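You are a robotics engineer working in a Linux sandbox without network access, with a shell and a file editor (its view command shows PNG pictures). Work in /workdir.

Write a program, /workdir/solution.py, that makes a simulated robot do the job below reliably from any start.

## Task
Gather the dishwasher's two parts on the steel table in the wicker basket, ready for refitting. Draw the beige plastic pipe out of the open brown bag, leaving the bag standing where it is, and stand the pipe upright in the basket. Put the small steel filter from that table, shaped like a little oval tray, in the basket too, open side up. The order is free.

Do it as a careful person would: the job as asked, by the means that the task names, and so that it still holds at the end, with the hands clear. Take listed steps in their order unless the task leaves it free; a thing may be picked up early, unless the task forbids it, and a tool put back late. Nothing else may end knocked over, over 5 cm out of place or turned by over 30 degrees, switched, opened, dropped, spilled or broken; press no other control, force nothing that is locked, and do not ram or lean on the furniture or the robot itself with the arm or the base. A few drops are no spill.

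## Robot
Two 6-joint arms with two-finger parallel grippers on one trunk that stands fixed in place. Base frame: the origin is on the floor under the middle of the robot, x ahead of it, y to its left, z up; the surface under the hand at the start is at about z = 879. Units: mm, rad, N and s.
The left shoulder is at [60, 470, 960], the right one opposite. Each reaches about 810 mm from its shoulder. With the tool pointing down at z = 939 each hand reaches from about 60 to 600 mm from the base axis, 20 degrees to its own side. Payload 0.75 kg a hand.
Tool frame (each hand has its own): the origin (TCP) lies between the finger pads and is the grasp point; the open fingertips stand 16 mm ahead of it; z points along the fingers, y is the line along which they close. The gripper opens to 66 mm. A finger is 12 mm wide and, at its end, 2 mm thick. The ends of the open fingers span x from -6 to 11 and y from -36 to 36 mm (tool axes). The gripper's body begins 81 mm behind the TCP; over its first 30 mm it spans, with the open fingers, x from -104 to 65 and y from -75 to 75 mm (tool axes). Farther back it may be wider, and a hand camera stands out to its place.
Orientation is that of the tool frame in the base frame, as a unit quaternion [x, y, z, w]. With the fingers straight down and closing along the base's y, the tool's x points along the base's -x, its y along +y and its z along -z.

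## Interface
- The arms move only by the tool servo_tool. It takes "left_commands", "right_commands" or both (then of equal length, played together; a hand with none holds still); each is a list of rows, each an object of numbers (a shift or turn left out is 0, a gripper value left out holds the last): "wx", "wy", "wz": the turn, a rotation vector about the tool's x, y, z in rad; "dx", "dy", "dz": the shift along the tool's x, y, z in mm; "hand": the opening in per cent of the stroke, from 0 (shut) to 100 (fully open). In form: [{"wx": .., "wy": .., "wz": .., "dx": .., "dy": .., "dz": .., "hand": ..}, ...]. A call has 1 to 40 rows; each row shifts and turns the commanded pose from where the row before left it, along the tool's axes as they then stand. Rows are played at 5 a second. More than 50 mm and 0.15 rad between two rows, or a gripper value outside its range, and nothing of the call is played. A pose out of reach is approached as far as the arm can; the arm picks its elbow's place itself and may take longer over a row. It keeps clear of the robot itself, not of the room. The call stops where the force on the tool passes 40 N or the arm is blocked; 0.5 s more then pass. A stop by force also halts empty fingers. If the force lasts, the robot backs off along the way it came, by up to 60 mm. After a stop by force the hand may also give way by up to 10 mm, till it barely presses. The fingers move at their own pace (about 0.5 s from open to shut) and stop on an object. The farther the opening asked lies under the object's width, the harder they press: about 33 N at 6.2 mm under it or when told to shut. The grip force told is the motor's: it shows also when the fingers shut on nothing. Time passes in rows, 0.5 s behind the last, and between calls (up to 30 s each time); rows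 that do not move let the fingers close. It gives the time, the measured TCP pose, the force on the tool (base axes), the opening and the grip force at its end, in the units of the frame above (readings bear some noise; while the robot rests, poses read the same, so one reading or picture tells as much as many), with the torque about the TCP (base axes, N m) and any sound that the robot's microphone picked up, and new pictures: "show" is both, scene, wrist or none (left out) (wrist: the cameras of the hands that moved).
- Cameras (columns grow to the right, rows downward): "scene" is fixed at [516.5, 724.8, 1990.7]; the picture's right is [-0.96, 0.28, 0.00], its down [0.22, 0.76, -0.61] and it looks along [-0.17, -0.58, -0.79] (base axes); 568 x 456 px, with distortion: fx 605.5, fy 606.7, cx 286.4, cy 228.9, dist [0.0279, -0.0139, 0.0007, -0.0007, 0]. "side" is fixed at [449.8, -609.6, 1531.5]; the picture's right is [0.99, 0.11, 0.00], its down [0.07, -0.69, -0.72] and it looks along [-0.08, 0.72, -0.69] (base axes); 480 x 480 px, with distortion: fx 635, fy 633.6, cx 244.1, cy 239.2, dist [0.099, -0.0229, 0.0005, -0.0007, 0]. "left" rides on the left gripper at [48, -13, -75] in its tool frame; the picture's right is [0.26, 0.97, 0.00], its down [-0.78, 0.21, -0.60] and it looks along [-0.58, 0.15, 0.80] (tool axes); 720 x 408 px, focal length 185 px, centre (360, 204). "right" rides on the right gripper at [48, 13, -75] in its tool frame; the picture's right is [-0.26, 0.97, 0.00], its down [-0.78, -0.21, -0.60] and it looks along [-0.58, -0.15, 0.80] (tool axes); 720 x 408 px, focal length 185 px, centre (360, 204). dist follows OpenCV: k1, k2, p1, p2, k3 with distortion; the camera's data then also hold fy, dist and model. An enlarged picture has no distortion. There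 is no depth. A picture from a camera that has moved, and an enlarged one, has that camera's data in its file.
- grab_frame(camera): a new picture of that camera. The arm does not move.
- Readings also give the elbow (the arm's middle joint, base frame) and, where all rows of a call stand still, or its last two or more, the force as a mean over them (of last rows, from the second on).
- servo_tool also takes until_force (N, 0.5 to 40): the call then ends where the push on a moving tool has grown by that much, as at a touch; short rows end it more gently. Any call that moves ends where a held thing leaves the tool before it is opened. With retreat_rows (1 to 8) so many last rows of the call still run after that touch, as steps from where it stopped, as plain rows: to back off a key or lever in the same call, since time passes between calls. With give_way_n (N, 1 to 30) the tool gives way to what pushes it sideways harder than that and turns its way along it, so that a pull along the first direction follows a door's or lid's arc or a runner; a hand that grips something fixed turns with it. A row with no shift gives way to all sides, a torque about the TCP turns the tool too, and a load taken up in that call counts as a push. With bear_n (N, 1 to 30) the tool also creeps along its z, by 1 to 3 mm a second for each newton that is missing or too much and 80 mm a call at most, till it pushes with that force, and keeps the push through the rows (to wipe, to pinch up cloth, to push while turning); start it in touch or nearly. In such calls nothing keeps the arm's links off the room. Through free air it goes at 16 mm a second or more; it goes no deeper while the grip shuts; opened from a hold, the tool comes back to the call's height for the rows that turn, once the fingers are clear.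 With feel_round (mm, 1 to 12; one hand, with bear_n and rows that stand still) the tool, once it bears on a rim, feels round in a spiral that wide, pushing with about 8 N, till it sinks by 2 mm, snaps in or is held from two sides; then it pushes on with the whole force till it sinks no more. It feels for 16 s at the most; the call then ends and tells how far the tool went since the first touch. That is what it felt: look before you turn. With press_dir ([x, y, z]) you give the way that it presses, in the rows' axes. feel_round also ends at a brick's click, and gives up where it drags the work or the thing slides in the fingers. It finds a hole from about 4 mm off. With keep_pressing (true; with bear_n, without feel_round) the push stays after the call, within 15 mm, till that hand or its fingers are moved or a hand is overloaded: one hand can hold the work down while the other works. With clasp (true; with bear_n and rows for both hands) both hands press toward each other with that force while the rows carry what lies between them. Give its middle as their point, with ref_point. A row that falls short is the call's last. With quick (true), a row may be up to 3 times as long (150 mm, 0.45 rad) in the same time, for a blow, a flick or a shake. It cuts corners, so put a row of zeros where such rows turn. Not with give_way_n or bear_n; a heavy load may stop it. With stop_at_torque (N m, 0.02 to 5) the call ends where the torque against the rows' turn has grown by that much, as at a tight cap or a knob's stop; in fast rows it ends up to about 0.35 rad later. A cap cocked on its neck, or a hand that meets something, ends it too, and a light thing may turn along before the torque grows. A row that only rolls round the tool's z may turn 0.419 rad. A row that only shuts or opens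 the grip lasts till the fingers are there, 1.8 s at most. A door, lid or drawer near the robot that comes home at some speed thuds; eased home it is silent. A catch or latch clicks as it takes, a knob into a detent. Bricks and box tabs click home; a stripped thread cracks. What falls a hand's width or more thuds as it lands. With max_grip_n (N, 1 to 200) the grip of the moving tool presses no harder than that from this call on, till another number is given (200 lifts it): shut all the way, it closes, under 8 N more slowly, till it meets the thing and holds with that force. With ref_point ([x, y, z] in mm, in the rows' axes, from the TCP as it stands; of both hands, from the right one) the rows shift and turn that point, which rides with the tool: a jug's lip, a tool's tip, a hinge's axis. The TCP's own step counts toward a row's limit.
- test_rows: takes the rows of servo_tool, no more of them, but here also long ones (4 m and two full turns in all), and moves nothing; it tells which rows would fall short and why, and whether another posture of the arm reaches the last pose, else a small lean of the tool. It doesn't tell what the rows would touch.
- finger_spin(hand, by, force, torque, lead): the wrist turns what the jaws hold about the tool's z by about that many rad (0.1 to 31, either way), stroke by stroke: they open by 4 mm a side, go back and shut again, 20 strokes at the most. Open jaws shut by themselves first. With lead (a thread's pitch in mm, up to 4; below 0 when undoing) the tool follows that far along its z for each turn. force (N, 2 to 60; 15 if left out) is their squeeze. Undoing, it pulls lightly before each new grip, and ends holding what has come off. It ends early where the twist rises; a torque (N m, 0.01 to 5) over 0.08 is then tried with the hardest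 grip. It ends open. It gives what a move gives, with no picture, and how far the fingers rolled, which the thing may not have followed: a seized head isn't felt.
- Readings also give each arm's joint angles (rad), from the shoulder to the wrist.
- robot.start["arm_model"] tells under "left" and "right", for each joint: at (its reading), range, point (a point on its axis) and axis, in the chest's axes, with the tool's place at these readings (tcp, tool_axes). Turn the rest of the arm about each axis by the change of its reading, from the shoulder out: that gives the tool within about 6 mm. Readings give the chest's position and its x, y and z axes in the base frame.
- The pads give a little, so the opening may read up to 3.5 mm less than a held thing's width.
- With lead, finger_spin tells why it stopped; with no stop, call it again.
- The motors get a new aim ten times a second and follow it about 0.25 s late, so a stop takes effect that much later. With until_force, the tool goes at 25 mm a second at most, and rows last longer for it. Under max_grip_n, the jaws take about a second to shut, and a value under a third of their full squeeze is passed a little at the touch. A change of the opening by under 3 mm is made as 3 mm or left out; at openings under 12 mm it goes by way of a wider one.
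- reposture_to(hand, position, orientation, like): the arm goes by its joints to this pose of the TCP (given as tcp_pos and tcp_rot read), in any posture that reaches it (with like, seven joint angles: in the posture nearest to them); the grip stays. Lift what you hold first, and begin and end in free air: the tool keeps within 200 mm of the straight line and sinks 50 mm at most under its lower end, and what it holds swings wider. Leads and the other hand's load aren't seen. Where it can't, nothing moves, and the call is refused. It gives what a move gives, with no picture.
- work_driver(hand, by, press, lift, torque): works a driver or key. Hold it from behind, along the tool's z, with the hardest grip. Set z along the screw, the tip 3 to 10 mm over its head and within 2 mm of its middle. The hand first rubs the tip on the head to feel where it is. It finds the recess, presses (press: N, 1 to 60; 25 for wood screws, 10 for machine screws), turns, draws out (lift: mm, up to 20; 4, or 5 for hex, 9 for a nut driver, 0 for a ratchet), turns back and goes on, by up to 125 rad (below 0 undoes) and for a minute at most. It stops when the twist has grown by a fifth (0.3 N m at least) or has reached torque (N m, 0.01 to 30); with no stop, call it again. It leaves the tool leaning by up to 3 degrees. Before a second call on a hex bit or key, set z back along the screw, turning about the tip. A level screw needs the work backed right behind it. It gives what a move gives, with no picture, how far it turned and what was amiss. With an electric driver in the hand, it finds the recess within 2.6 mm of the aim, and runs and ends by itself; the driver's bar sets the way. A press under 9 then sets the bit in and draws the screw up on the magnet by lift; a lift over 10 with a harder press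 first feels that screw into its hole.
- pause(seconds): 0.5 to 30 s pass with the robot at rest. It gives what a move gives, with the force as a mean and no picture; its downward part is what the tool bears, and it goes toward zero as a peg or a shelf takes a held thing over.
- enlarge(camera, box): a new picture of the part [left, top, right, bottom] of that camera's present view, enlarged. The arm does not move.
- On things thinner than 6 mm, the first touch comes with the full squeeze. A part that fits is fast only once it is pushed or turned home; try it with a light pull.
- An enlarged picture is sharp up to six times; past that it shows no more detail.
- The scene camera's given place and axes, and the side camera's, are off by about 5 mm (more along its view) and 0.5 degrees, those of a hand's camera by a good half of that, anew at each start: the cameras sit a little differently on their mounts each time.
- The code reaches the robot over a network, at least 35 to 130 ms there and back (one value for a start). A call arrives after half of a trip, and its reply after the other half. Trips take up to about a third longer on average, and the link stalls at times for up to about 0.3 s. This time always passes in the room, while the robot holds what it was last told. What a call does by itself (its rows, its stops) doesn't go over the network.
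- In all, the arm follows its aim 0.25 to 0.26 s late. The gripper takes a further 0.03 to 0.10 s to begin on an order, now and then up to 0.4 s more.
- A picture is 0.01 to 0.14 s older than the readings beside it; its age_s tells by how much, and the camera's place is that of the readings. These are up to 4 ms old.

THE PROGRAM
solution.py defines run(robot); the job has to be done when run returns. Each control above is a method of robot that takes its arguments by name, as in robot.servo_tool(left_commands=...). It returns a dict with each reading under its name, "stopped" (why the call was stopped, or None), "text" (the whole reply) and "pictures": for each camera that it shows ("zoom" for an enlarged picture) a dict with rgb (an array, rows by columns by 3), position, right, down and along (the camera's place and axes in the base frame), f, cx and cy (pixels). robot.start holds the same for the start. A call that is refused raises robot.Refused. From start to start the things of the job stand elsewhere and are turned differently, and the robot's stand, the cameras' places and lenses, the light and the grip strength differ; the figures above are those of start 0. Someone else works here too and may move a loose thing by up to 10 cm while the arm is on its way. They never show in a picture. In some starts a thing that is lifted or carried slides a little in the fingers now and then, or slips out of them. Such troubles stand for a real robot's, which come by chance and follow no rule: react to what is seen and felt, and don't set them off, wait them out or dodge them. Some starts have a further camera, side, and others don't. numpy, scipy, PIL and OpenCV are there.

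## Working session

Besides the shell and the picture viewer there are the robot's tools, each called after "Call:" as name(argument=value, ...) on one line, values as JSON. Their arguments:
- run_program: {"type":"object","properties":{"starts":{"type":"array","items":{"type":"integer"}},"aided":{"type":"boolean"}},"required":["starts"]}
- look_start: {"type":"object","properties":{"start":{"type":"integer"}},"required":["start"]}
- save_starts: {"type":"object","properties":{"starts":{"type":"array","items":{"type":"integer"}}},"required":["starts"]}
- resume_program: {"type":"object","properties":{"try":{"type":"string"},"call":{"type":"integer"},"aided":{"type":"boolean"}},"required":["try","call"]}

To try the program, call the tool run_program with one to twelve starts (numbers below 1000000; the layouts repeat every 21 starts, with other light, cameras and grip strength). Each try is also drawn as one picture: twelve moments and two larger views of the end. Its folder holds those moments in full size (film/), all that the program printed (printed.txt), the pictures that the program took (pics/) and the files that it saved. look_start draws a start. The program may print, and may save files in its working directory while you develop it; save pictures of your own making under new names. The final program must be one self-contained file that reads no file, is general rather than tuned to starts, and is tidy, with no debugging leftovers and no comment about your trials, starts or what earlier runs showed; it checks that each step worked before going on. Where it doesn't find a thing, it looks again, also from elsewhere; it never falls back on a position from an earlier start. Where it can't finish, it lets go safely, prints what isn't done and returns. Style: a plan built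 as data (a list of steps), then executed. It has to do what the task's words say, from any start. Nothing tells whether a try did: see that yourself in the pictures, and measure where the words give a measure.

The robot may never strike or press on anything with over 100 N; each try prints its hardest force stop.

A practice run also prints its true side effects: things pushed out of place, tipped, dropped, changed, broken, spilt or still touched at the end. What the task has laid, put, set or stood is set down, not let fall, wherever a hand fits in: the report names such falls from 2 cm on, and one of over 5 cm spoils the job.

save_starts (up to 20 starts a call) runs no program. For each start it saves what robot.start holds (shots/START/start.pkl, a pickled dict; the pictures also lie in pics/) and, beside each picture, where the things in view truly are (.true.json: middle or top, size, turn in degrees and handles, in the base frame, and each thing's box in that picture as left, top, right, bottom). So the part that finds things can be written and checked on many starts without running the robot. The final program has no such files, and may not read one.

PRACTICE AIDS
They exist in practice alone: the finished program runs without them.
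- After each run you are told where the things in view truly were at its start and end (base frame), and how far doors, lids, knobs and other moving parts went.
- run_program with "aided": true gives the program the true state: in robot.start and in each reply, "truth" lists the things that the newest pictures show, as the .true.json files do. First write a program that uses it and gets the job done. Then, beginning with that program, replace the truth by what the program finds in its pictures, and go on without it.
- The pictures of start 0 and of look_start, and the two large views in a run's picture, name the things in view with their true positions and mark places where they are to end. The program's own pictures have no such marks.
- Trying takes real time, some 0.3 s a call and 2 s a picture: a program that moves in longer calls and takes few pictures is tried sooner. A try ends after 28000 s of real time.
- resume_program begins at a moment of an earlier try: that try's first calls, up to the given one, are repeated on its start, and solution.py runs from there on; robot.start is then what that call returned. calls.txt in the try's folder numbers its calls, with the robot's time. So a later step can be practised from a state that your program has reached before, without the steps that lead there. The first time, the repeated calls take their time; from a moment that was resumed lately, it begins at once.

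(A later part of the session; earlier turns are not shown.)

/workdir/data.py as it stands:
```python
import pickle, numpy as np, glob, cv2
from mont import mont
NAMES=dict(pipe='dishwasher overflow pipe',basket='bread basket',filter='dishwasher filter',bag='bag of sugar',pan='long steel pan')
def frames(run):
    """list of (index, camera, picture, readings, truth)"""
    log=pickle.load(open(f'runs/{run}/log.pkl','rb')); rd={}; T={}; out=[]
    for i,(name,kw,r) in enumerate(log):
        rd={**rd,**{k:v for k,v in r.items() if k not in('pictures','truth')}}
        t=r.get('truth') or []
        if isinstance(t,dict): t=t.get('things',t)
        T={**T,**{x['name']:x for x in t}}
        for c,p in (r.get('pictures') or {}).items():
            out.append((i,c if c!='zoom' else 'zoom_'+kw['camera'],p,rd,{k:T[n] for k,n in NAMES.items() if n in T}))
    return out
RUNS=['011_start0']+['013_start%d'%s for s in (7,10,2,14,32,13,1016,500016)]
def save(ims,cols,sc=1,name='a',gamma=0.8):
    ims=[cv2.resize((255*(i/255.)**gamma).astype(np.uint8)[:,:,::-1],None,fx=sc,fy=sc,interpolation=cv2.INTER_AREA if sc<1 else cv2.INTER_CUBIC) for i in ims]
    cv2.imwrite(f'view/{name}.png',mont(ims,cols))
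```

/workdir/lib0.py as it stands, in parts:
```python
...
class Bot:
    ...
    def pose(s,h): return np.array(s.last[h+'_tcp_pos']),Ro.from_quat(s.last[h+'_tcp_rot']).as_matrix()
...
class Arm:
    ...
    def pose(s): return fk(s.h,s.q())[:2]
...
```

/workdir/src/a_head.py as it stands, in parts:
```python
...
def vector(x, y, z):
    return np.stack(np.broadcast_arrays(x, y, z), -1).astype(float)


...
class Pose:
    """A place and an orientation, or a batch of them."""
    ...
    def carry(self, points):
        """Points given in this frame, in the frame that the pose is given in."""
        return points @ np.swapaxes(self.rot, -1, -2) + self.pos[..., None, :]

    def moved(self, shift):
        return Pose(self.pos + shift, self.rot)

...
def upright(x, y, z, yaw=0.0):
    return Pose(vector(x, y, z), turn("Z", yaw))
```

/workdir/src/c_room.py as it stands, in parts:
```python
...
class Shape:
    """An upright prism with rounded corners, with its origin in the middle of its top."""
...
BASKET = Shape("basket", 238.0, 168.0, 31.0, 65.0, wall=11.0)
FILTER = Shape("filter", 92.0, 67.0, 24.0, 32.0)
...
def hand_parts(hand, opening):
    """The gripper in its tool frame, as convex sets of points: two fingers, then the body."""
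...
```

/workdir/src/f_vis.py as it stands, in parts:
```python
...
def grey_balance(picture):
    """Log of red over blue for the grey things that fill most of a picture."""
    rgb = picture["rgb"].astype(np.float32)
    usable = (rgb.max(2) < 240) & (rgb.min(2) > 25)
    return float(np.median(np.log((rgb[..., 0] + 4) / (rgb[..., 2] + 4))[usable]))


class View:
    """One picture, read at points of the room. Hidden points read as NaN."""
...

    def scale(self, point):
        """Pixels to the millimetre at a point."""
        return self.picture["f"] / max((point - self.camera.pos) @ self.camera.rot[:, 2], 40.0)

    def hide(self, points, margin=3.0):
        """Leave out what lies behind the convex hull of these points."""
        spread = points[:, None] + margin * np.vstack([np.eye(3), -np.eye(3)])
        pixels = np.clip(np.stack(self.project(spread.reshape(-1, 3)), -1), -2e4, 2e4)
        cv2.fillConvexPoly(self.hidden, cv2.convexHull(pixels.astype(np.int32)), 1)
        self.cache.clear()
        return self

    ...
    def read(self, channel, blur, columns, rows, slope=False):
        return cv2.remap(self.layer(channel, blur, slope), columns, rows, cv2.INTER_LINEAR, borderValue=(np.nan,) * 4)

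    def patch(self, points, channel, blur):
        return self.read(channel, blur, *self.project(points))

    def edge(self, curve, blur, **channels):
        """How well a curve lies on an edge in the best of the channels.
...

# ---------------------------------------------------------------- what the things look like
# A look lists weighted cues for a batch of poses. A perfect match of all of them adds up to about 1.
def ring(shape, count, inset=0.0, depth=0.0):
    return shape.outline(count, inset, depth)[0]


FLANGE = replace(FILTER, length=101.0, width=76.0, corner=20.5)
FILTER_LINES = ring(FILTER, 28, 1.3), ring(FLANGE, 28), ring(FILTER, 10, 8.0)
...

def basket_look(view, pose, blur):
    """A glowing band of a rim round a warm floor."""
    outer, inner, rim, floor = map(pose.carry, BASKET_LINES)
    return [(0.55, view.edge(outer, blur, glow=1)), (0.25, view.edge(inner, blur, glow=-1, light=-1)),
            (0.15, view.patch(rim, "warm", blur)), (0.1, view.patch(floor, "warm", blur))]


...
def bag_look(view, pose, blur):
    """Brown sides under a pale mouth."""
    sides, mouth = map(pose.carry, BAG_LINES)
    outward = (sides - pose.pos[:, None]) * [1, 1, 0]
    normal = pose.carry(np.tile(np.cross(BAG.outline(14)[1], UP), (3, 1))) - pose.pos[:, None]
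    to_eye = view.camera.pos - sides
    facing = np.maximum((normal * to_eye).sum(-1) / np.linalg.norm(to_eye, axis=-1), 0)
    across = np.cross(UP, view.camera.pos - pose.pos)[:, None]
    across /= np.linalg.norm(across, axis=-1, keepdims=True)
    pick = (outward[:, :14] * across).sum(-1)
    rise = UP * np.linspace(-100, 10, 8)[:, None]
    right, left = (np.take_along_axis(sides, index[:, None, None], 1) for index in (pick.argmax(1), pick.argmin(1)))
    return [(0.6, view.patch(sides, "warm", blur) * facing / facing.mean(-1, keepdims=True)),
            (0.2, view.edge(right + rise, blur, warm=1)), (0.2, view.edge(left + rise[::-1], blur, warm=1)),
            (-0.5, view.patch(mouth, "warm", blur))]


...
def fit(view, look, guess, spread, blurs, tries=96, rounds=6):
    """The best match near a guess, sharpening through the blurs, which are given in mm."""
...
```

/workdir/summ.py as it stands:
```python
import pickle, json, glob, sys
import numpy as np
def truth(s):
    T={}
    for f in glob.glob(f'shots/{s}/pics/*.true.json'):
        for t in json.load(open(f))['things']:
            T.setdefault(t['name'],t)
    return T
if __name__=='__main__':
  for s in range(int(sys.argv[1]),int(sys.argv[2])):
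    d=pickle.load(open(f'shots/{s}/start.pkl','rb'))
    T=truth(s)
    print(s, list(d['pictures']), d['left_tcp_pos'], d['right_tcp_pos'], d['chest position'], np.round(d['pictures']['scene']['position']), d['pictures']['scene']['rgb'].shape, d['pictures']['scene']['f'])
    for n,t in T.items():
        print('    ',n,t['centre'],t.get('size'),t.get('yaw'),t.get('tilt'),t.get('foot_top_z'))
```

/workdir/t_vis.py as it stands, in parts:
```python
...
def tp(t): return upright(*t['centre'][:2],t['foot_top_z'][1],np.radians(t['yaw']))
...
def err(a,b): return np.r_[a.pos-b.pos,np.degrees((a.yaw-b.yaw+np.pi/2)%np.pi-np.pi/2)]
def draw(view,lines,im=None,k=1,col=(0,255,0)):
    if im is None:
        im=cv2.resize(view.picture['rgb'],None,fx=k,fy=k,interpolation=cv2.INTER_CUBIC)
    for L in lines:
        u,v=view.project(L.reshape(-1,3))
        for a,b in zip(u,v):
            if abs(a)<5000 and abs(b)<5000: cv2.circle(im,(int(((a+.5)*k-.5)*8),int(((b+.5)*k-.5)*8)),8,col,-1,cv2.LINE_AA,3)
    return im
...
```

```bash
cd /workdir && python3 - <<'EOF'
s=open('src/f_vis.py').read()
a=s.index('FLANGE = replace'); b=s.index('def basket_look')
s=s[:a]+'''def tray_look(inner, outer, count):
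    """The look of a steel tray: a light flange round walls that are mostly darker, all of it grey."""
    lines = ring(Shape("", *inner, 0), count), ring(Shape("", *outer, 0), count), ring(Shape("", *inner, 0), 10, 6.0)

    def look(view, pose, blur):
        mouth, flange, inside = map(pose.carry, lines)
        return [(0.3, view.edge(mouth, blur, light=-1)), (0.3, view.edge(mouth, blur, light=0)),
                (0.4, view.edge(flange, blur, light=0, glow=-1)), (-0.6, view.patch(inside, "tinted", blur))]
    return look


filter_look = tray_look((89.0, 64.0, 24.0), (101.0, 76.0, 21.0), 32)
pan_look = tray_look((298.5, 149.5, 24.0), (326.0, 177.0, 20.0), 48)
BASKET_LINES = ring(BASKET, 48, -0.7), ring(BASKET, 48, 7.5), ring(BASKET, 24, 4.0), ring(BASKET, 10, 30.0, 55.0)


'''+s[b:]
s=s.replace('''# ---------------------------------------------------------------- what the things''','''def room_skew(view):
    """Turn that brings the room's straight edges, as seen, onto the base axes; None if they are too few."""
    grey = cv2.cvtColor(view.picture["rgb"], cv2.COLOR_RGB2GRAY)
    found = cv2.createLineSegmentDetector(cv2.LSD_REFINE_STD, 0.8, 0.7, 1.0).detect(
        (255 * (grey / 255) ** 0.6).astype(np.uint8))[0]
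    ends = np.zeros((0, 2, 2)) if found is None else found.reshape(-1, 2, 2)
    lengths = np.linalg.norm(ends[:, 1] - ends[:, 0], axis=1)
    column, row = np.clip(ends.mean(1).astype(int), 0, np.array(grey.shape[::-1]) - 1).T
    usable = (lengths > 14) & (view.hidden[row, column] == 0)
    if usable.sum() < 15:
        return None
    rays = view.rays(ends[usable])
    normals, weights = np.cross(rays[:, 0], rays[:, 1]), np.minimum(lengths[usable], 120)
    normals /= np.linalg.norm(normals, axis=1, keepdims=True)
    trials = Rotation.from_rotvec(np.radians(np.mgrid[-10:11, -10:11, -10:11].reshape(3, -1).T)).as_matrix()
    skew = trials[(np.exp(-(np.abs(trials @ normals.T).min(1) / 0.014) ** 2) @ weights).argmax()]
    for tolerance in (0.015, 0.012, 0.008, 0.008, 0.006, 0.006):
        turned = normals @ skew.T
        nearest = np.eye(3)[np.abs(turned).argmin(1)]
        errors, slopes = (turned * nearest).sum(1), np.cross(turned, nearest)
        trust = weights * np.exp(-(errors / tolerance) ** 2 / 2)
        firmness = slopes.T @ (slopes * trust[:, None]) + 1e-3 * np.eye(3)
        skew = Rotation.from_rotvec(np.linalg.solve(firmness, -slopes.T @ (trust * errors))).as_matrix() @ skew
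    view.dbg = trust.sum() / weights.sum(), np.linalg.eigvalsh(firmness)[0]
    return skew


# ---------------------------------------------------------------- what the things''')
s=s.replace('''    def scale(self, point):''','''    def rays(self, pixels):
        """Directions in which pixels of an undistorted picture look."""
        flat = (pixels + 0.5 - [self.picture["cx"], self.picture["cy"]]) / self.picture["f"]
        return vector(flat[..., 0], flat[..., 1], 1.0) @ self.camera.rot.T

    def scale(self, point):''')
s=s.replace("facing / facing.mean(-1, keepdims=True)","facing / (facing.mean(-1, keepdims=True) + 0.01)")
open('src/f_vis.py','w').write(s)
EOF
cat > t_wrist.py <<'EOF'
from t_vis import *
def tool_of(rd,h): return Pose(np.array(rd[h+'_tcp_pos']),Rotation.from_quat(rd[h+'_tcp_rot']).as_matrix())
def wview(F,k,h):
    Fs=[f for f in F if f[1]==h]; i,c,p,rd,T=Fs[k]; v=View(p,grey_balance(Fs[0][2])); tool=tool_of(rd,h)
    for part in hand_parts(h,rd[h+'_width'])[:3]: v.hide(tool.carry(part))
    return v,tool,T,i
def rv(R): return np.degrees(Rotation.from_matrix(R).as_rotvec())
if __name__=='__main__':
  for r in RUNS:
    F=frames(r); print(r)
    for h in ('left','right'):
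        n=len([f for f in F if f[1]==h]); out=''
        for k in range(1,n):
            v,tool,T,i=wview(F,k,h); E=room_skew(v)
            out+=' - |' if E is None else ' %s %.2f %d|'%(' '.join('%.0f'%x for x in rv(E)),*v.dbg)
        print('  ',h[0],out)
EOF
python3 t_wrist.py
```

```text
011_start0
   l  1 0 0 0.35 423| 1 1 0 0.19 129| -1 1 0 0.15 136| 9 4 -10 0.14 74| 10 2 -7 0.12 48| 10 2 -8 0.11 52| 1 3 2 0.13 231| 2 1 4 0.20 76| 1 1 4 0.14 42| 1 1 -8 0.11 64| -5 9 3 0.12 110| 1 -0 4 0.17 60| 1 0 0 0.40 454|
   r  3 1 -3 0.49 316| 3 0 -4 0.45 371| 3 0 -3 0.42 180| 3 0 -4 0.44 298| 3 0 -3 0.47 211| 3 1 -3 0.54 135| 3 3 -3 0.50 506| 3 3 -3 0.49 553| 3 2 -4 0.45 223| 3 2 -4 0.45 191| 3 2 -4 0.43 232| 3 3 -3 0.44 619|
013_start7
   l  0 -1 1 0.43 781| 0 -1 1 0.29 291| 0 -1 0 0.41 120| 0 -2 1 0.20 70| -0 -2 1 0.34 90| -0 -1 0 0.24 121| -0 -1 -1 0.20 126| -0 -0 -1 0.16 109| 0 -1 1 0.45 871|
   r  4 2 -1 0.60 163| 4 2 -1 0.58 197| 4 2 -1 0.59 240| 4 2 -1 0.57 168| 5 2 -0 0.65 473| 4 2 0 0.59 209| 4 3 -0 0.61 203| 4 3 -1 0.56 148| 4 3 -0 0.59 132| 4 3 -1 0.55 101|
013_start10
   l  -0 -2 1 0.39 519| -0 -2 -0 0.29 277| -0 -1 -1 0.35 119| -0 -1 -1 0.32 129| -0 -1 -0 0.40 217| 0 -1 1 0.23 157| 10 -1 0 0.13 73| 0 -1 0 0.18 121| 0 -2 1 0.40 672|
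   r  4 2 1 0.56 115| 3 2 1 0.53 147| 3 2 1 0.51 173| 3 2 1 0.55 199| 4 1 2 0.53 242| 4 1 1 0.56 145| 4 1 1 0.58 256| 3 2 2 0.52 154| 3 2 2 0.54 322| 3 3 1 0.55 92|
013_start2
   l  -3 2 3 0.44 661| -5 1 3 0.32 324| -5 -4 3 0.21 184| -5 -2 3 0.23 138| -5 1 3 0.38 120| -4 2 3 0.20 119| -4 2 3 0.15 55| -4 2 3 0.14 60| -4 2 4 0.45 601|
   r  2 0 -2 0.53 121| 2 -0 -2 0.49 113| 2 0 -2 0.50 137| 2 0 -2 0.51 184| 1 1 -1 0.56 226| 1 1 -1 0.56 163| 1 1 -2 0.56 118| 1 1 -1 0.48 84| 2 0 -2 0.49 60| 2 0 -2 0.52 203|
013_start14
   l  -2 -1 2 0.47 712| -2 -0 2 0.32 637| -2 -1 2 0.27 401| -2 -1 2 0.22 170| -2 -0 2 0.27 596| -2 1 2 0.34 482| -2 0 2 0.28 336| -2 0 2 0.31 469| -2 -1 2 0.46 643|
   r  -4 1 -1 0.58 151| -4 1 -1 0.51 114| -4 0 -1 0.44 120| -4 0 -1 0.45 120| -3 0 -0 0.64 254| -3 -1 -0 0.67 355| -3 -1 -0 0.63 236| -4 -1 -1 0.61 165| -4 -1 -1 0.61 217| -4 -1 -1 0.63 381|
013_start32
   l  -3 2 -0 0.39 658| -3 3 -0 0.35 287| -3 3 1 0.19 116| -3 3 1 0.24 68| -3 3 -1 0.45 96| -2 3 -1 0.21 266| -2 3 -0 0.15 286| 8 9 -9 0.12 168| -3 2 -0 0.40 720|
   r  -0 0 2 0.47 368| -0 1 2 0.48 309| -0 1 2 0.40 183| -0 1 2 0.43 188| -1 0 2 0.50 227| -0 -1 1 0.55 396| -0 -1 2 0.56 428| -1 -0 2 0.49 355| -1 -0 2 0.47 217| -1 -0 2 0.52 784|
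013_start13
   l  2 -2 -3 0.40 573| 2 -1 -3 0.37 582| 2 -1 -4 0.30 208| 2 -1 -4 0.22 101| 2 -1 -3 0.26 358| 2 -2 -3 0.31 491| 1 -2 -3 0.28 466| 1 -2 -3 0.26 447|
   r 
013_start1016
   l  0 -2 -1 0.42 711| 0 -2 -2 0.26 510| 0 -2 -2 0.26 384| -0 -2 -2 0.22 129| 0 -2 -2 0.30 419| 0 -1 -1 0.24 179| -0 -1 -2 0.23 176| 0 -1 -2 0.20 302| 0 -2 -1 0.46 859|
   r  0 1 -1 0.52 472| 0 1 -1 0.46 215| 0 1 -1 0.41 208| 0 1 -2 0.45 234| 0 1 -0 0.50 225| 1 1 -0 0.55 118| 1 1 -0 0.49 117| 1 1 -1 0.52 190| 1 1 -1 0.45 90| 0 1 -1 0.50 322|
013_start500016
   l  -2 2 -0 0.38 489| -2 2 0 0.25 134| -4 -0 9 0.24 88| -3 3 2 0.25 57| -3 2 9 0.24 62| -2 2 8 0.36 430| -2 2 9 0.20 208| -2 2 9 0.29 340| -2 2 -0 0.38 519|
   r  2 -0 -1 0.50 201| 2 -0 -1 0.43 148| 2 -1 -1 0.40 160| 2 -0 -2 0.39 111| 2 -0 -1 0.52 86| 2 1 -1 0.51 172| 2 1 -1 0.49 191| 2 1 -1 0.46 177| 2 1 -1 0.42 186| 2 1 -1 0.48 265|
```

```bash
cd /workdir && python3 - <<'EOF'
s=open('src/f_vis.py').read()
a=s.index('def room_skew'); b=s.index('# ---------------------------------------------------------------- what the things')
s=s[:a]+'''def room_skew(view, degrees):
    """Turn of up to so many degrees that brings the room's straight edges onto the base axes; None if unclear."""
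    grey = cv2.cvtColor(view.picture["rgb"], cv2.COLOR_RGB2GRAY)
    found = cv2.createLineSegmentDetector(cv2.LSD_REFINE_STD, 0.8, 0.7, 1.0).detect(
        (255 * (grey / 255) ** 0.6).astype(np.uint8))[0]
    ends = np.zeros((0, 2, 2)) if found is None else found.reshape(-1, 2, 2)
    lengths = np.linalg.norm(ends[:, 1] - ends[:, 0], axis=1)
    column, row = np.clip(ends.mean(1).astype(int), 0, np.array(grey.shape[::-1]) - 1).T
    usable = (lengths > 14) & (view.hidden[row, column] == 0)
    if usable.sum() < 15:
        return None
    rays = view.rays(ends[usable])
    normals, weights = np.cross(rays[:, 0], rays[:, 1]), np.minimum(lengths[usable], 120)
    normals /= np.linalg.norm(normals, axis=1, keepdims=True)
    trials = Rotation.from_rotvec(np.radians(np.indices([2 * degrees + 1] * 3).reshape(3, -1).T - degrees)).as_matrix()
    skew = trials[(np.exp(-(np.abs(trials @ normals.T).min(1) / 0.014) ** 2) @ weights).argmax()]
    for tolerance in (0.015, 0.012, 0.008, 0.008, 0.006, 0.006):
        turned = normals @ skew.T
        nearest = np.eye(3)[np.abs(turned).argmin(1)]
        errors, slopes = (turned * nearest).sum(1), np.cross(turned, nearest)
        trust = weights * np.exp(-(errors / tolerance) ** 2 / 2)
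        firmness = slopes.T @ (slopes * trust[:, None]) + 10 * np.eye(3)
        skew = Rotation.from_rotvec(np.linalg.solve(firmness, -slopes.T @ (trust * errors))).as_matrix() @ skew
    return skew if trust.sum() > 0.28 * weights.sum() and np.linalg.eigvalsh(firmness)[0] > 70 else None


'''+s[b:]
open('src/f_vis.py','w').write(s)
EOF
cat > t_wrist.py <<'EOF'
from t_vis import *
def tool_of(rd,h): return Pose(np.array(rd[h+'_tcp_pos']),Rotation.from_quat(rd[h+'_tcp_rot']).as_matrix())
def rv(R): return np.degrees(Rotation.from_matrix(R).as_rotvec())
def wviews(run,h):
    Fs=[f for f in frames(run) if f[1]==h]; E=None; out=[]
    for i,c,p,rd,T in Fs[1:]:
        v=View(p,grey_balance(Fs[0][2])); tool=tool_of(rd,h)
        for part in hand_parts(h,rd[h+'_width'])[:3]: v.hide(tool.carry(part))
        def turn_by(e): v.camera=Pose(tool.pos+e@(v.camera.pos-tool.pos),e@v.camera.rot)
        if E is not None: turn_by(E)
        e=room_skew(v,10 if E is None else 3)
        if e is not None: turn_by(e); E=e if E is None else e@E
        out.append((v,Pose(tool.pos,(np.eye(3) if E is None else E)@tool.rot),T,rd[h+'_width']))
    return out
def tiltv(p): return np.degrees(p.rot[:2,2])
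if __name__=='__main__':
  ims=[]
  for r in RUNS:
    print(r)
    for k,(v,tool,T,w) in enumerate(wviews(r,'left')):
        t=T['filter']; true=upright(*t['centre'][:2],t['centre'][2]+16,np.radians(t['yaw']))
        g=true.moved([4,-4,0]); t0=time.time()
        f=fit(v,filter_look,g,[8,8,5,.03+.08*(w<10),.03+.08*(w<10),.06],[5,2.5,1])
        b=fit(v,basket_look,tp(T['basket']).moved([4,4,0]),[8,8,5,.02,.02,.04],[6,3,1])
        print('  %d w%2d'%(k,w),'filter %.2f %.2f'%(f.match,f.share),err(f.pose,true).round(1),tiltv(f.pose).round(),t['tilt'],'| basket %.2f %.2f'%(b.match,b.share),err(b.pose,tp(T['basket'])).round(1),tiltv(b.pose).round())
        if r in sys.argv: 
            im=draw(v,[f.pose.carry(ring(FLANGE_,32))] if 0 else [f.pose.carry(ring(FILTER,32,1.5)),b.pose.carry(ring(BASKET,64))]); im[v.hidden>0,2]=70; ims.append(im)
  if ims: save(ims,3,0.8)
EOF
python3 t_wrist.py 013_start2 013_start10
```

```text
011_start0
  0 w66 filter 0.80 1.00 [ 3.8 -0.5 -6.6  0.4] [-0. -1.] 0 | basket 0.76 0.72 [-0.7  4.4 -4.4  0.2] [ 1. -0.]
  1 w66 filter 0.77 1.00 [ 1.7  1.4 -7.9  0.7] [1. 0.] 0 | basket 0.82 0.55 [ 1.4  2.7 -6.   0. ] [-0. -1.]
  2 w32 filter 0.79 0.31 [ 1.9  1.1 -5.7 -0.9] [0. 1.] 0 | basket 0.80 0.14 [ 1.   8.3 -1.7 -0.3] [ 0. -0.]
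  3 w32 filter 0.77 0.75 [ 1.1  1.5 -3.8  0.6] [ 1. -0.] 0 | basket 0.50 0.08 [ 3.3  7.3 -0.7  0.4] [-0.  0.]
  4 w32 filter 0.78 0.70 [ 0.9  1.3 -4.2  0.6] [-0. -0.] 0 | basket 0.07 0.01 [10.5  3.1 -1.9 -0.6] [-0.  0.]
  5 w 2 filter 0.80 0.45 [ 1.9  2.3 -5.4 -0.3] [3. 1.] 5 | basket 0.79 0.12 [-3.2  5.5 -5.  -0.7] [ 0. -0.]
  6 w 2 filter 0.87 0.44 [-0.1  2.3 -0.9  0.1] [2. 8.] 8 | basket 0.85 0.39 [ 2.7 -0.1 -6.4  0.1] [ 0. -0.]
  7 w 2 filter 0.92 0.45 [ 3.4 -1.1 -4.8 -0. ] [4. 3.] 7 | basket 0.66 0.48 [ 1.9 -2.2 -4.6  1.2] [0. 0.]
  8 w 2 filter 0.89 0.45 [ 5.  -1.9 -8.   1.9] [5. 2.] 8 | basket 0.98 0.38 [ 1.9 -0.8 -5.5  0.5] [0. 0.]
  9 w 2 filter 0.67 0.45 [ 2.5 -1.9 -5.9 -1. ] [ 5. -2.] 7 | basket 0.96 0.21 [ 6.9  2.4 -5.2 -0.9] [1. 0.]
  10 w20 filter 0.87 0.67 [ 0.9 -1.6 -4.3  0.1] [-1.  1.] 0 | basket 0.99 0.19 [ 0.7  1.7 -5.2  0.1] [-0.  1.]
  11 w20 filter 0.91 0.76 [ 0.5 -1.3 -3.6  1.1] [ 0. -0.] 0 | basket 0.90 0.41 [ 2.4 -1.9 -5.3  0.1] [ 1. -0.]
  12 w20 filter 0.57 1.00 [ 0.6 -0.7 -5.6  0.3] [ 0. -0.] 0 | basket 0.79 0.74 [-1.   4.4 -4.9 -0.6] [ 1. -0.]
013_start7
  0 w66 filter 0.90 1.00 [ 5.8 -1.5 -2.6 -1.1] [ 0. -0.] 0 | basket 0.73 0.82 [ 2.4  2.2 -3.6 -0.5] [0. 1.]
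  1 w66 filter 0.76 0.74 [ 5.5  1.7 -2.3 -0.6] [ 0. -0.] 0 | basket 0.85 0.75 [ 4.   3.4 -3.2  0.3] [ 0. -0.]
  2 w33 filter 0.85 0.90 [ 7.8  4.2 -3.1  0.5] [-0. -1.] 0 | basket 0.82 0.28 [ 2.6  4.5 -3.6  0.4] [-0. -1.]
  3 w33 filter 0.70 0.64 [ 0.9  9.4 -1.7 -1.5] [1. 1.] 0 | basket 0.00 0.00 [4. 4. 0. 0.] [0. 0.]
  4 w 2 filter 0.34 0.96 [ 17.6 -33.6   1.8   3.3] [-6. 25.] 26 | basket 0.00 0.00 [4. 4. 0. 0.] [0. 0.]
  5 w 2 filter 0.65 0.55 [ 8.7 32.9 -2.6 -0.5] [ 4. -0.] 17 | basket 0.83 0.58 [10.4  2.6 -1.1 -0.5] [-1. -1.]
  6 w 2 filter 0.91 0.39 [15.8  8.4 -1.7  0.9] [-7. 11.] 14 | basket 0.84 0.43 [10.7  1.2 -0.7  0.5] [-1. -1.]
  7 w20 filter 0.82 1.00 [ 9.3  2.6  0.7 -0. ] [-1. -0.] 0 | basket 0.82 0.56 [13.5  2.  -0.5 -1. ] [-1. -1.]
  8 w20 filter 0.69 0.31 [ 3.9 -2.5 -0.9  3.3] [ 0. -0.] 0 | basket 0.74 0.31 [ 1.4  2.1 -2.4 -1.5] [0. 1.]
013_start10
  0 w66 filter 0.75 1.00 [ 1.   0.4 -9.1 -0.4] [-0.  0.] 0 | basket 0.70 1.00 [-1.2  1.  -6.6  1.8] [ 1. -0.]
  1 w66 filter 0.76 0.55 [ 3.1  4.5 -9.3  0.7] [ 1. -0.] 0 | basket 0.74 0.85 [ 1.   4.  -9.3  0.6] [-0. -0.]
  2 w33 filter 0.87 0.97 [ 2.1  6.2 -7.8  0.4] [0. 1.] 0 | basket 0.65 0.37 [10.4 11.9 -9.8 -1.4] [1. 0.]
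  3 w33 filter 0.83 0.99 [ 3.   6.3 -7.6 -0.7] [ 0. -0.] 0 | basket 0.70 0.39 [ 10.   10.5 -11.3  -2.2] [-0.  0.]
  4 w 2 filter 0.86 0.39 [ 2.7  6.9 -7.2 -3.8] [3. 6.] 6 | basket 0.64 0.26 [-1.9  5.6 -6.2 -0.6] [-1. -0.]
  5 w 2 filter 0.89 0.42 [ 9.3  5.  -8.4  0.4] [-0.  4.] 5 | basket 0.66 0.61 [ 0.9  7.8 -6.2  0.8] [1. 1.]
  6 w 2 filter 0.88 0.42 [11.2  4.5 -8.7 -0.3] [4. 2.] 6 | basket 0.65 0.52 [ 8.3 -0.7 -6.8 -0.2] [0. 0.]
  7 w20 filter 0.90 0.86 [ 3.5  2.9 -6.  -1.4] [0. 1.] 0 | basket 0.83 0.45 [ 4.3  3.4 -7.  -0.5] [-0.  0.]
  8 w20 filter 0.46 0.47 [  6.3 -10.5   1.9  -2.3] [ 2. -1.] 0 | basket 0.69 0.24 [-3.4  4.6 -6.1 -1.5] [-1.  0.]
013_start2
  0 w65 filter 0.69 0.59 [ 4.4  3.6 -0.7 -0.6] [ 2. -0.] 0 | basket 0.77 0.77 [ 6.2  4.3 -4.5  2.2] [ 1. -0.]
  1 w65 filter 0.78 0.58 [ 9.  -1.5 -3.4  0.8] [ 2. -0.] 0 | basket 1.06 0.26 [ 4.7  1.1 -2.9 -0.9] [ 0. -0.]
  2 w32 filter 0.84 1.00 [ 7.4 -1.5 -4.3 -0.6] [-0. -0.] 0 | basket 0.97 0.40 [ 6.8 -2.2 -5.6 -0. ] [0. 0.]
  3 w32 filter 0.74 0.81 [ 6.8 -2.1 -3.4 -1.5] [1. 0.] 0 | basket 0.85 0.21 [ 3.2 -6.2 -5.8 -2.1] [-0.  0.]
  4 w 2 filter 0.33 0.59 [  0.8   2.8 -19.9  -4.5] [1. 1.] 16 | basket 1.04 0.32 [ 5.5 -1.2 -3.7  0.8] [ 0. -0.]
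  5 w 2 filter 0.48 0.33 [ 0.1 13.1  3.8 -2.4] [7. 4.] 16 | basket 0.76 0.53 [14.6 -1.1 -5.9  0.3] [-0.  0.]
  6 w 2 filter 0.54 0.29 [ 4.5 11.1  4.7 -1.7] [12.  2.] 17 | basket 0.98 0.38 [15.4 -0.2 -6.3  0.7] [-0.  1.]
  7 w19 filter 0.98 0.96 [ 9.1 -1.2 -3.9 -0.7] [-1.  2.] 0 | basket 0.94 0.46 [14.8  1.  -6.6  0.8] [-1.  1.]
  8 w19 filter 0.82 0.39 [ 4.9  4.2 -2.8  0.8] [ 1. -1.] 0 | basket 0.74 0.43 [ 3.7  5.9 -4.   1. ] [0. 0.]
013_start14
  0 w66 filter 0.81 1.00 [ 7.6 -2.3 -9.  -1.3] [ 1. -0.] 0 | basket 0.73 0.49 [ 0.7  4.8 -7.2 -0.5] [-0. -0.]
  1 w66 filter 0.74 0.79 [ 8.  -0.3 -7.7  0.6] [ 1. -0.] 0 | basket 0.88 0.75 [ 6.3  1.7 -7.5 -0.1] [ 0. -1.]
  2 w33 filter 0.88 1.00 [ 6.7  1.  -7.5  0.3] [ 1. -0.] 0 | basket 0.83 0.48 [ 5.8  1.1 -8.7  0.4] [-0.  0.]
  3 w33 filter 0.89 0.84 [ 7.1  1.  -7.6 -0.5] [ 0. -0.] 0 | basket 0.75 0.35 [ 6.  -0.1 -9.1 -0.4] [-0.  0.]
  4 w 2 filter 0.74 0.44 [ 12.3   3.7 -11.9   0.4] [4. 1.] 5 | basket 0.90 0.61 [  4.9  -1.8 -11.8   0.2] [0. 1.]
  5 w 2 filter 0.89 0.50 [ 15.4  32.6 -10.8  -1.2] [ 6. -0.] 25 | basket 0.70 0.54 [ 6.  -2.1 -7.3 -0.9] [ 1. -1.]
  6 w 2 filter 0.84 0.43 [ 12.1   3.9 -10.5   1.7] [-6. 16.] 20 | basket 0.87 0.44 [14.6 -0.1 -8.5 -0. ] [ 0. -1.]
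  7 w20 filter 0.89 0.82 [ 7.9 -0.7 -6.2  0.7] [1. 0.] 0 | basket 0.96 0.60 [ 8.4 -2.9 -8.5  0.1] [-0. -0.]
  8 w20 filter 0.35 0.10 [ 0.6  4.3 -6.5 -0.2] [-0.  1.] 0 | basket 0.77 0.36 [-0.3  8.8 -4.3 -0.7] [-0. -0.]
013_start32
  0 w66 filter 0.75 1.00 [ 3.8 -1.  -2.4 -1.2] [1. 0.] 0 | basket 0.79 0.75 [-0.3  5.1 -0.3 -0.4] [0. 0.]
  1 w66 filter 0.76 1.00 [-1.1 -4.6 -0.8 -0.5] [-1. -0.] 0 | basket 0.98 0.33 [-2.1 -5.6 -0.4  0.3] [-0. -0.]
  2 w32 filter 0.80 0.67 [ 0.8 -6.6  0.2 -2.4] [-1.  2.] 0 | basket 1.01 0.28 [-0.  -7.7 -4.7 -0.7] [ 1. -0.]
  3 w32 filter 0.92 0.78 [-1.  -4.8  1.1 -0.8] [ 0. -0.] 0 | basket 0.13 0.03 [-4.3 -1.5  0.  -0.3] [-0. -0.]
  4 w 2 filter 0.73 0.44 [-3.2 -3.5  1.  -1.9] [-2.  8.] 8 | basket 0.50 0.09 [-2.  -2.6 -2.3  1.1] [0. 0.]
  5 w 2 filter 0.74 0.47 [  0.7   1.  -10.1   1.9] [-4. 13.] 18 | basket 0.65 0.47 [ 1.1 -7.  -5.2 -0.3] [ 0. -0.]
  6 w 2 filter 0.79 0.47 [  3.6   1.5 -12.    3.4] [-2.  9.] 15 | basket 0.85 0.35 [ 3.5 -5.5 -5.6  0.1] [1. 0.]
  7 w19 filter 0.98 1.00 [-2.  -5.8 -2.7 -0.2] [-0.  1.] 0 | basket 0.81 0.45 [ 7.4 -4.1 -6.7  0.5] [0. 2.]
  8 w19 filter 0.64 0.47 [ 3.3 -0.7 -2.1 -1.2] [0. 0.] 0 | basket 0.84 0.53 [-0.4  6.4  0.2  0.4] [0. 0.]
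013_start13
  0 w66 filter 0.79 1.00 [ 1.5 -4.6 -0.9 -0.7] [0. 0.] 0 | basket 0.76 0.66 [-2.5  0.  -0.5 -0.2] [-0. -0.]
  1 w66 filter 0.85 0.71 [ 0.4 -0.5 -0.3 -0.4] [-1. -0.] 0 | basket 0.76 0.45 [19.2 -0.1 -1.1 -0.1] [-0.  0.]
  2 w33 filter 0.92 0.95 [1.5 1.  0.1 0.9] [-0. -0.] 0 | basket 0.90 0.16 [ 8.8  4.7  1.1 -0.3] [-0. -1.]
  3 w33 filter 0.86 0.80 [1.3 0.3 0.7 0.7] [-1.  0.] 0 | basket 0.30 0.04 [ 5.3  4.   0.1 -0.3] [-0.  0.]
  4 w 2 filter 0.81 0.42 [ 2.1  0.1 -0.6  0.4] [1. 1.] 3 | basket 0.91 0.45 [ 1.7 -4.7 -4.7 -0.4] [-0.  0.]
  5 w 2 filter 0.82 0.42 [ 4.4  2.6 -4.9  3.9] [-7.  8.] 13 | basket 0.66 0.50 [ 0.5 -2.4 -2.9  0.5] [ 0. -1.]
  6 w 2 filter 0.89 0.42 [ 4.1  1.8 -2.   1.5] [-2.  7.] 9 | basket 0.85 0.37 [ 2.6 -3.  -1.3  0.6] [ 0. -0.]
  7 w20 filter 0.91 1.00 [ 0.5 -1.3 -0.7  0.2] [-1. -0.] 0 | basket 0.94 0.47 [ 0.9 -3.  -1.4 -0.2] [ 0. -1.]
013_start1016
  0 w66 filter 0.78 1.00 [ 1.6 -2.9 -6.1 -0.5] [-0. -0.] 0 | basket 0.79 0.76 [-4.8  3.  -3.1 -0.8] [ 1. -1.]
  1 w66 filter 0.80 1.00 [ 0.8 -0.5 -3.9  0.2] [1. 0.] 0 | basket 0.85 0.50 [ 2.1  0.6 -4.7 -0.3] [ 0. -0.]
  2 w33 filter 0.86 0.84 [-0.  0. -3.  0.] [-0. -0.] 0 | basket 0.90 0.16 [ 5.5  1.2 -3.8  0.1] [-0. -0.]
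  3 w33 filter 0.90 0.72 [-0.1 -0.1 -3.3  0.3] [-0.  0.] 0 | basket 0.36 0.06 [11.3  4.8 -0.6 -1.4] [-0.  0.]
  4 w 2 filter 0.89 0.51 [-1.7 -2.1 -4.1 -0.1] [-6. -6.] 10 | basket 0.80 0.35 [ 1.9 -0.6 -4.4 -1.5] [-0. -1.]
  5 w 2 filter 0.77 0.56 [-0.3 -1.6 -7.9 -0.9] [-9.  3.] 8 | basket 0.48 0.38 [ 1.4 -2.9 -3.  -1.5] [0. 1.]
  6 w 2 filter 0.81 0.53 [ 1.  -2.4 -6.7 -1.6] [-5. -4.] 8 | basket 0.78 0.31 [ 0.4  0.8 -7.2 -1.5] [-0.  0.]
  7 w19 filter 1.01 0.81 [ 2.6  0.7 -4.4  0. ] [-1. -0.] 0 | basket 0.77 0.39 [ 4.  -1.1 -6.9 -1.7] [-1. -0.]
  8 w19 filter 0.55 0.97 [ 0.7 -2.9 -5.5 -0.4] [ 0. -0.] 0 | basket 0.77 0.54 [-3.4  3.3 -2.8 -0.3] [-0.  0.]
013_start500016
  0 w65 filter 0.67 1.00 [ 7.5 -2.1 -2.9  0.9] [-1. -0.] 0 | basket 0.73 0.62 [ 6.   1.  -2.2  0.6] [0. 0.]
  1 w65 filter 0.85 0.84 [ 0.3 -2.3 -2.8 -1. ] [0. 0.] 0 | basket 0.82 0.89 [-1.9 -1.2 -3.5 -0.3] [ 0. -0.]
  2 w33 filter 0.83 0.42 [ 1.1 -4.2 -5.5  0.7] [ 0. -1.] 0 | basket 0.76 0.57 [-5.  -1.  -3.6 -0.8] [-0. -1.]
  3 w33 filter 0.84 0.88 [-2.  -2.9 -7.4 -0.3] [ 0. -0.] 0 | basket 0.80 0.26 [ 1.9  5.1 -9.5 -0.4] [ 0. -1.]
  4 w 2 filter 0.40 0.61 [  5.6   2.7 -15.6  -2.6] [-7.  2.] 6 | basket 0.53 0.62 [ 2.   7.  -6.6  0.6] [-0. -1.]
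  5 w 2 filter 0.76 0.47 [ 6.5 -2.1 -6.3  1.9] [2. 9.] 12 | basket 0.59 0.62 [ 2.8 -5.9 -4.5  0.3] [-0.  0.]
  6 w 2 filter 0.83 0.48 [ 4.7 -2.7 -5.7  2.4] [4. 6.] 10 | basket 0.71 0.40 [ 4.3 -6.  -4.4 -0.3] [-0.  0.]
  7 w19 filter 0.68 0.96 [-1.  -4.8 -3.  -0.6] [-0. -0.] 0 | basket 0.86 0.50 [ 4.4 -6.3 -4.9  0.4] [0. 0.]
  8 w19 filter 0.00 0.00 [ 4. -4.  0.  0.] [0. 0.] 0 | basket 0.68 0.35 [ 1.1  4.6 -1.  -1.4] [-0.  0.]
```

View /workdir/view/a.png

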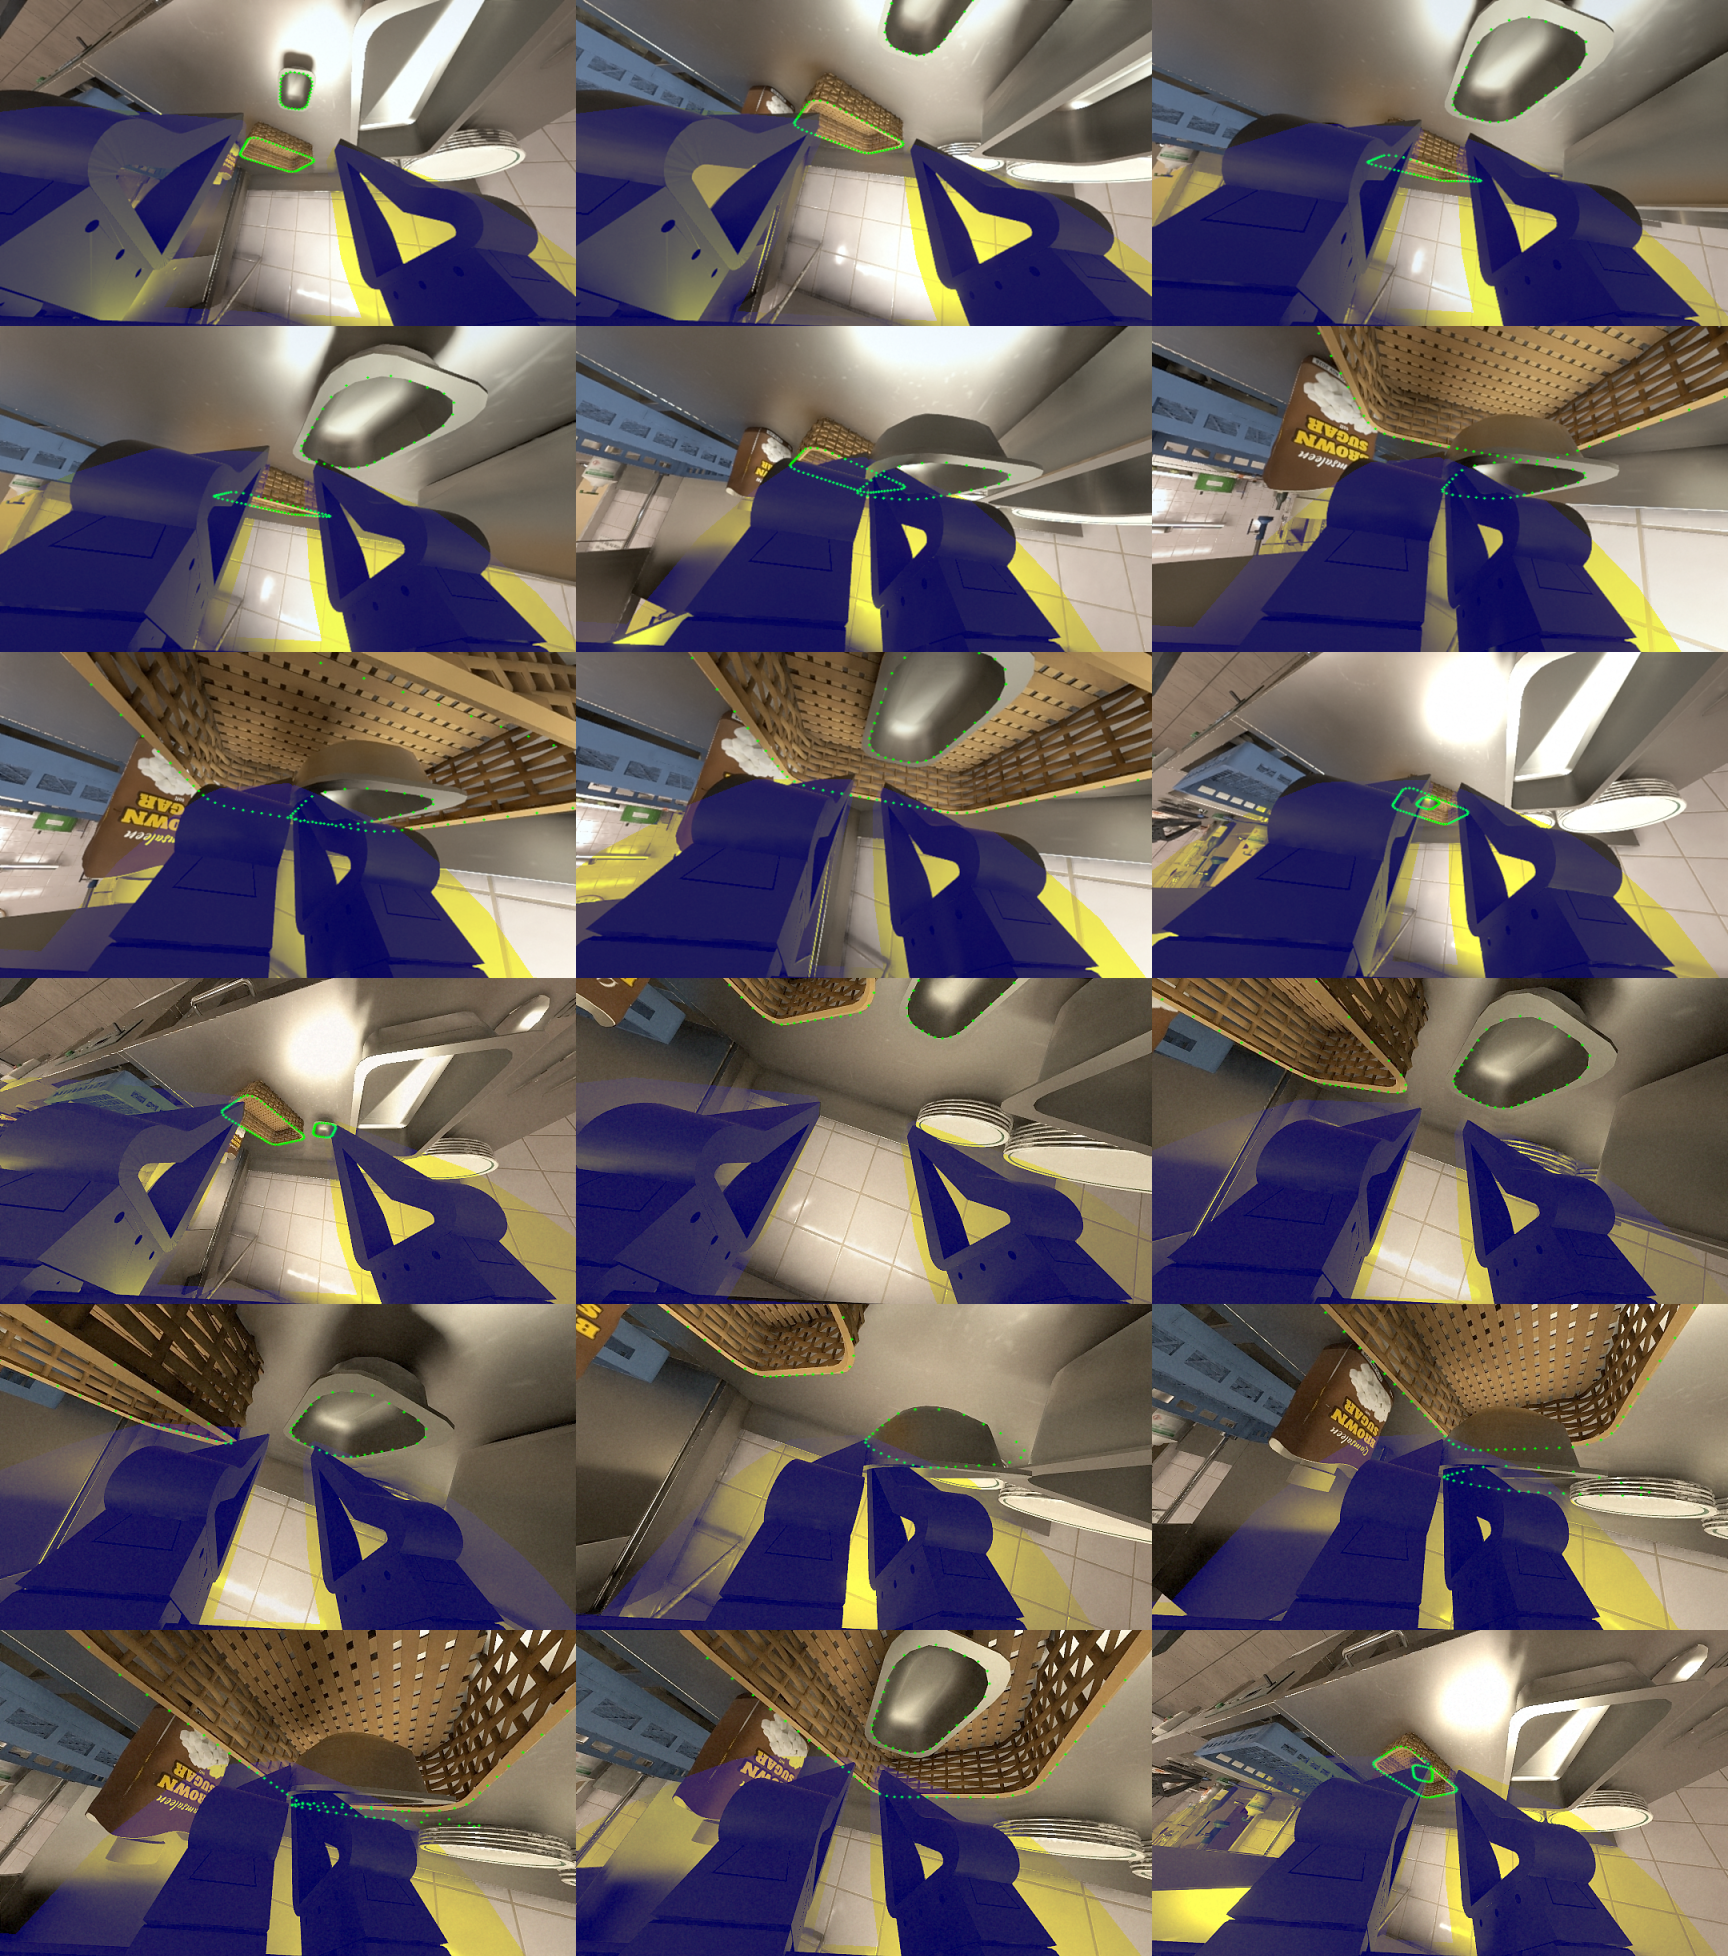

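```bash
cd /workdir && cat > t_pipe0.py <<'EOF'
from t_wrist import *
ims=[]
for r in ('013_start10','013_start14','013_start1016'):
    F=frames(r); i,c,p,rd,T=[f for f in F if f[1]=='zoom_scene'][3]; ims.append(cv2.resize(p['rgb'],(568,456)))
for r in ('013_start10','013_start14','013_start1016'):
    v,tool,T,w=wviews(r,'right')[7]; ims.append(cv2.resize(v.picture['rgb'][90:350,200:524],(568,456),interpolation=cv2.INTER_CUBIC))
save(ims,3)
EOF
python3 t_pipe0.py; grep -h -E "^(shut|up|over|low|down) " runs/013_start{7,14}/printed.txt | cut -c1-20,85-210 | grep filter
```

```text
down     23 t31.8 [6 F [-18.1, 11.7, -4.7] w 33.1 [('filter', [590.0, 280.0, 895.0], -26.0, 0, [879.0, 911.0]), ('basket', [651.0, 57.0, 911.0], -
shut     24 t33.9 [6 F [15.5, -9.7, 2.6] w 5.8 [('filter', [594.0, 279.0, 895.0], -25.0, 0, [879.0, 911.0])]
up       26 t36.9 [  4.  -0.] F [4.1, -2.2, -1.4] w 2.3 [('filter', [603.0, 278.0, 981.0], -26.0, 26, [946.0, 1016.0])]
over     30 t43.6 [  F [3.9, -2.9, -1.1] w 2.3 [('filter', [673.0, 53.0, 995.0], -131.0, 17, [966.0, 1025.0]), ('basket', [651.0, 57.0, 911.0], -1
low      32 t46.1 [6 F [-18.5, 13.5, -7.4] w 2.3 [('filter', [671.0, 55.0, 942.0], -130.0, 14, [914.0, 970.0]), ('basket', [651.0, 57.0, 911.0], -
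down     35 t51.9 [6  -4.] F [-14.9, 11.1, -0.8] w 2.3 [('filter', [671.0, 53.0, 907.0], -130.0, 10, [882.0, 931.0]), ('basket', [651.0, 57.0, 911
up       39 t58.0 [6  -4.] F [11.7, -8.3, 3.3] w 20.3 [('filter', [671.0, 51.0, 899.0], -130.0, 0, [883.0, 915.0]), ('basket', [651.0, 57.0, 911.0
down     21 t26.4 [5 F [6.8, -5.4, 0.2] w 33.0 [('filter', [553.0, 151.0, 895.0], 141.0, 0, [879.0, 911.0]), ('basket', [565.0, -40.0, 911.0], -18
shut     22 t28.8 [5 -13.] F [8.1, -6.1, 1.5] w 2.6 [('filter', [550.0, 148.0, 896.0], 143.0, 1, [879.0, 912.0])]
up       24 t31.9 [ 2.] F [4.5, -4.0, -2.1] w 2.4 [('filter', [548.0, 148.0, 995.0], 144.0, 5, [975.0, 1014.0])]
over     28 t36.7 [ 5.] F [1.1, -0.9, -1.6] w 2.4 [('filter', [582.0, -45.0, 1003.0], 136.0, 25, [965.0, 1041.0]), ('basket', [565.0, -40.0, 911.0
low      30 t39.2 [5 F [-4.3, 3.9, -4.3] w 2.4 [('filter', [580.0, -44.0, 950.0], 135.0, 20, [916.0, 984.0]), ('basket', [565.0, -40.0, 911.0], -1
down     33 t45.4 [5 F [12.1, -11.7, 3.2] w 2.4 [('filter', [580.0, -44.0, 913.0], 135.0, 16, [881.0, 944.0]), ('basket', [565.0, -40.0, 911.0], -
up       36 t49.7 [5  -3.] F [1.9, -1.2, 0.3] w 20.5 [('filter', [581.0, -49.0, 899.0], 133.0, 0, [883.0, 915.0]), ('basket', [565.0, -40.0, 911.0
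```

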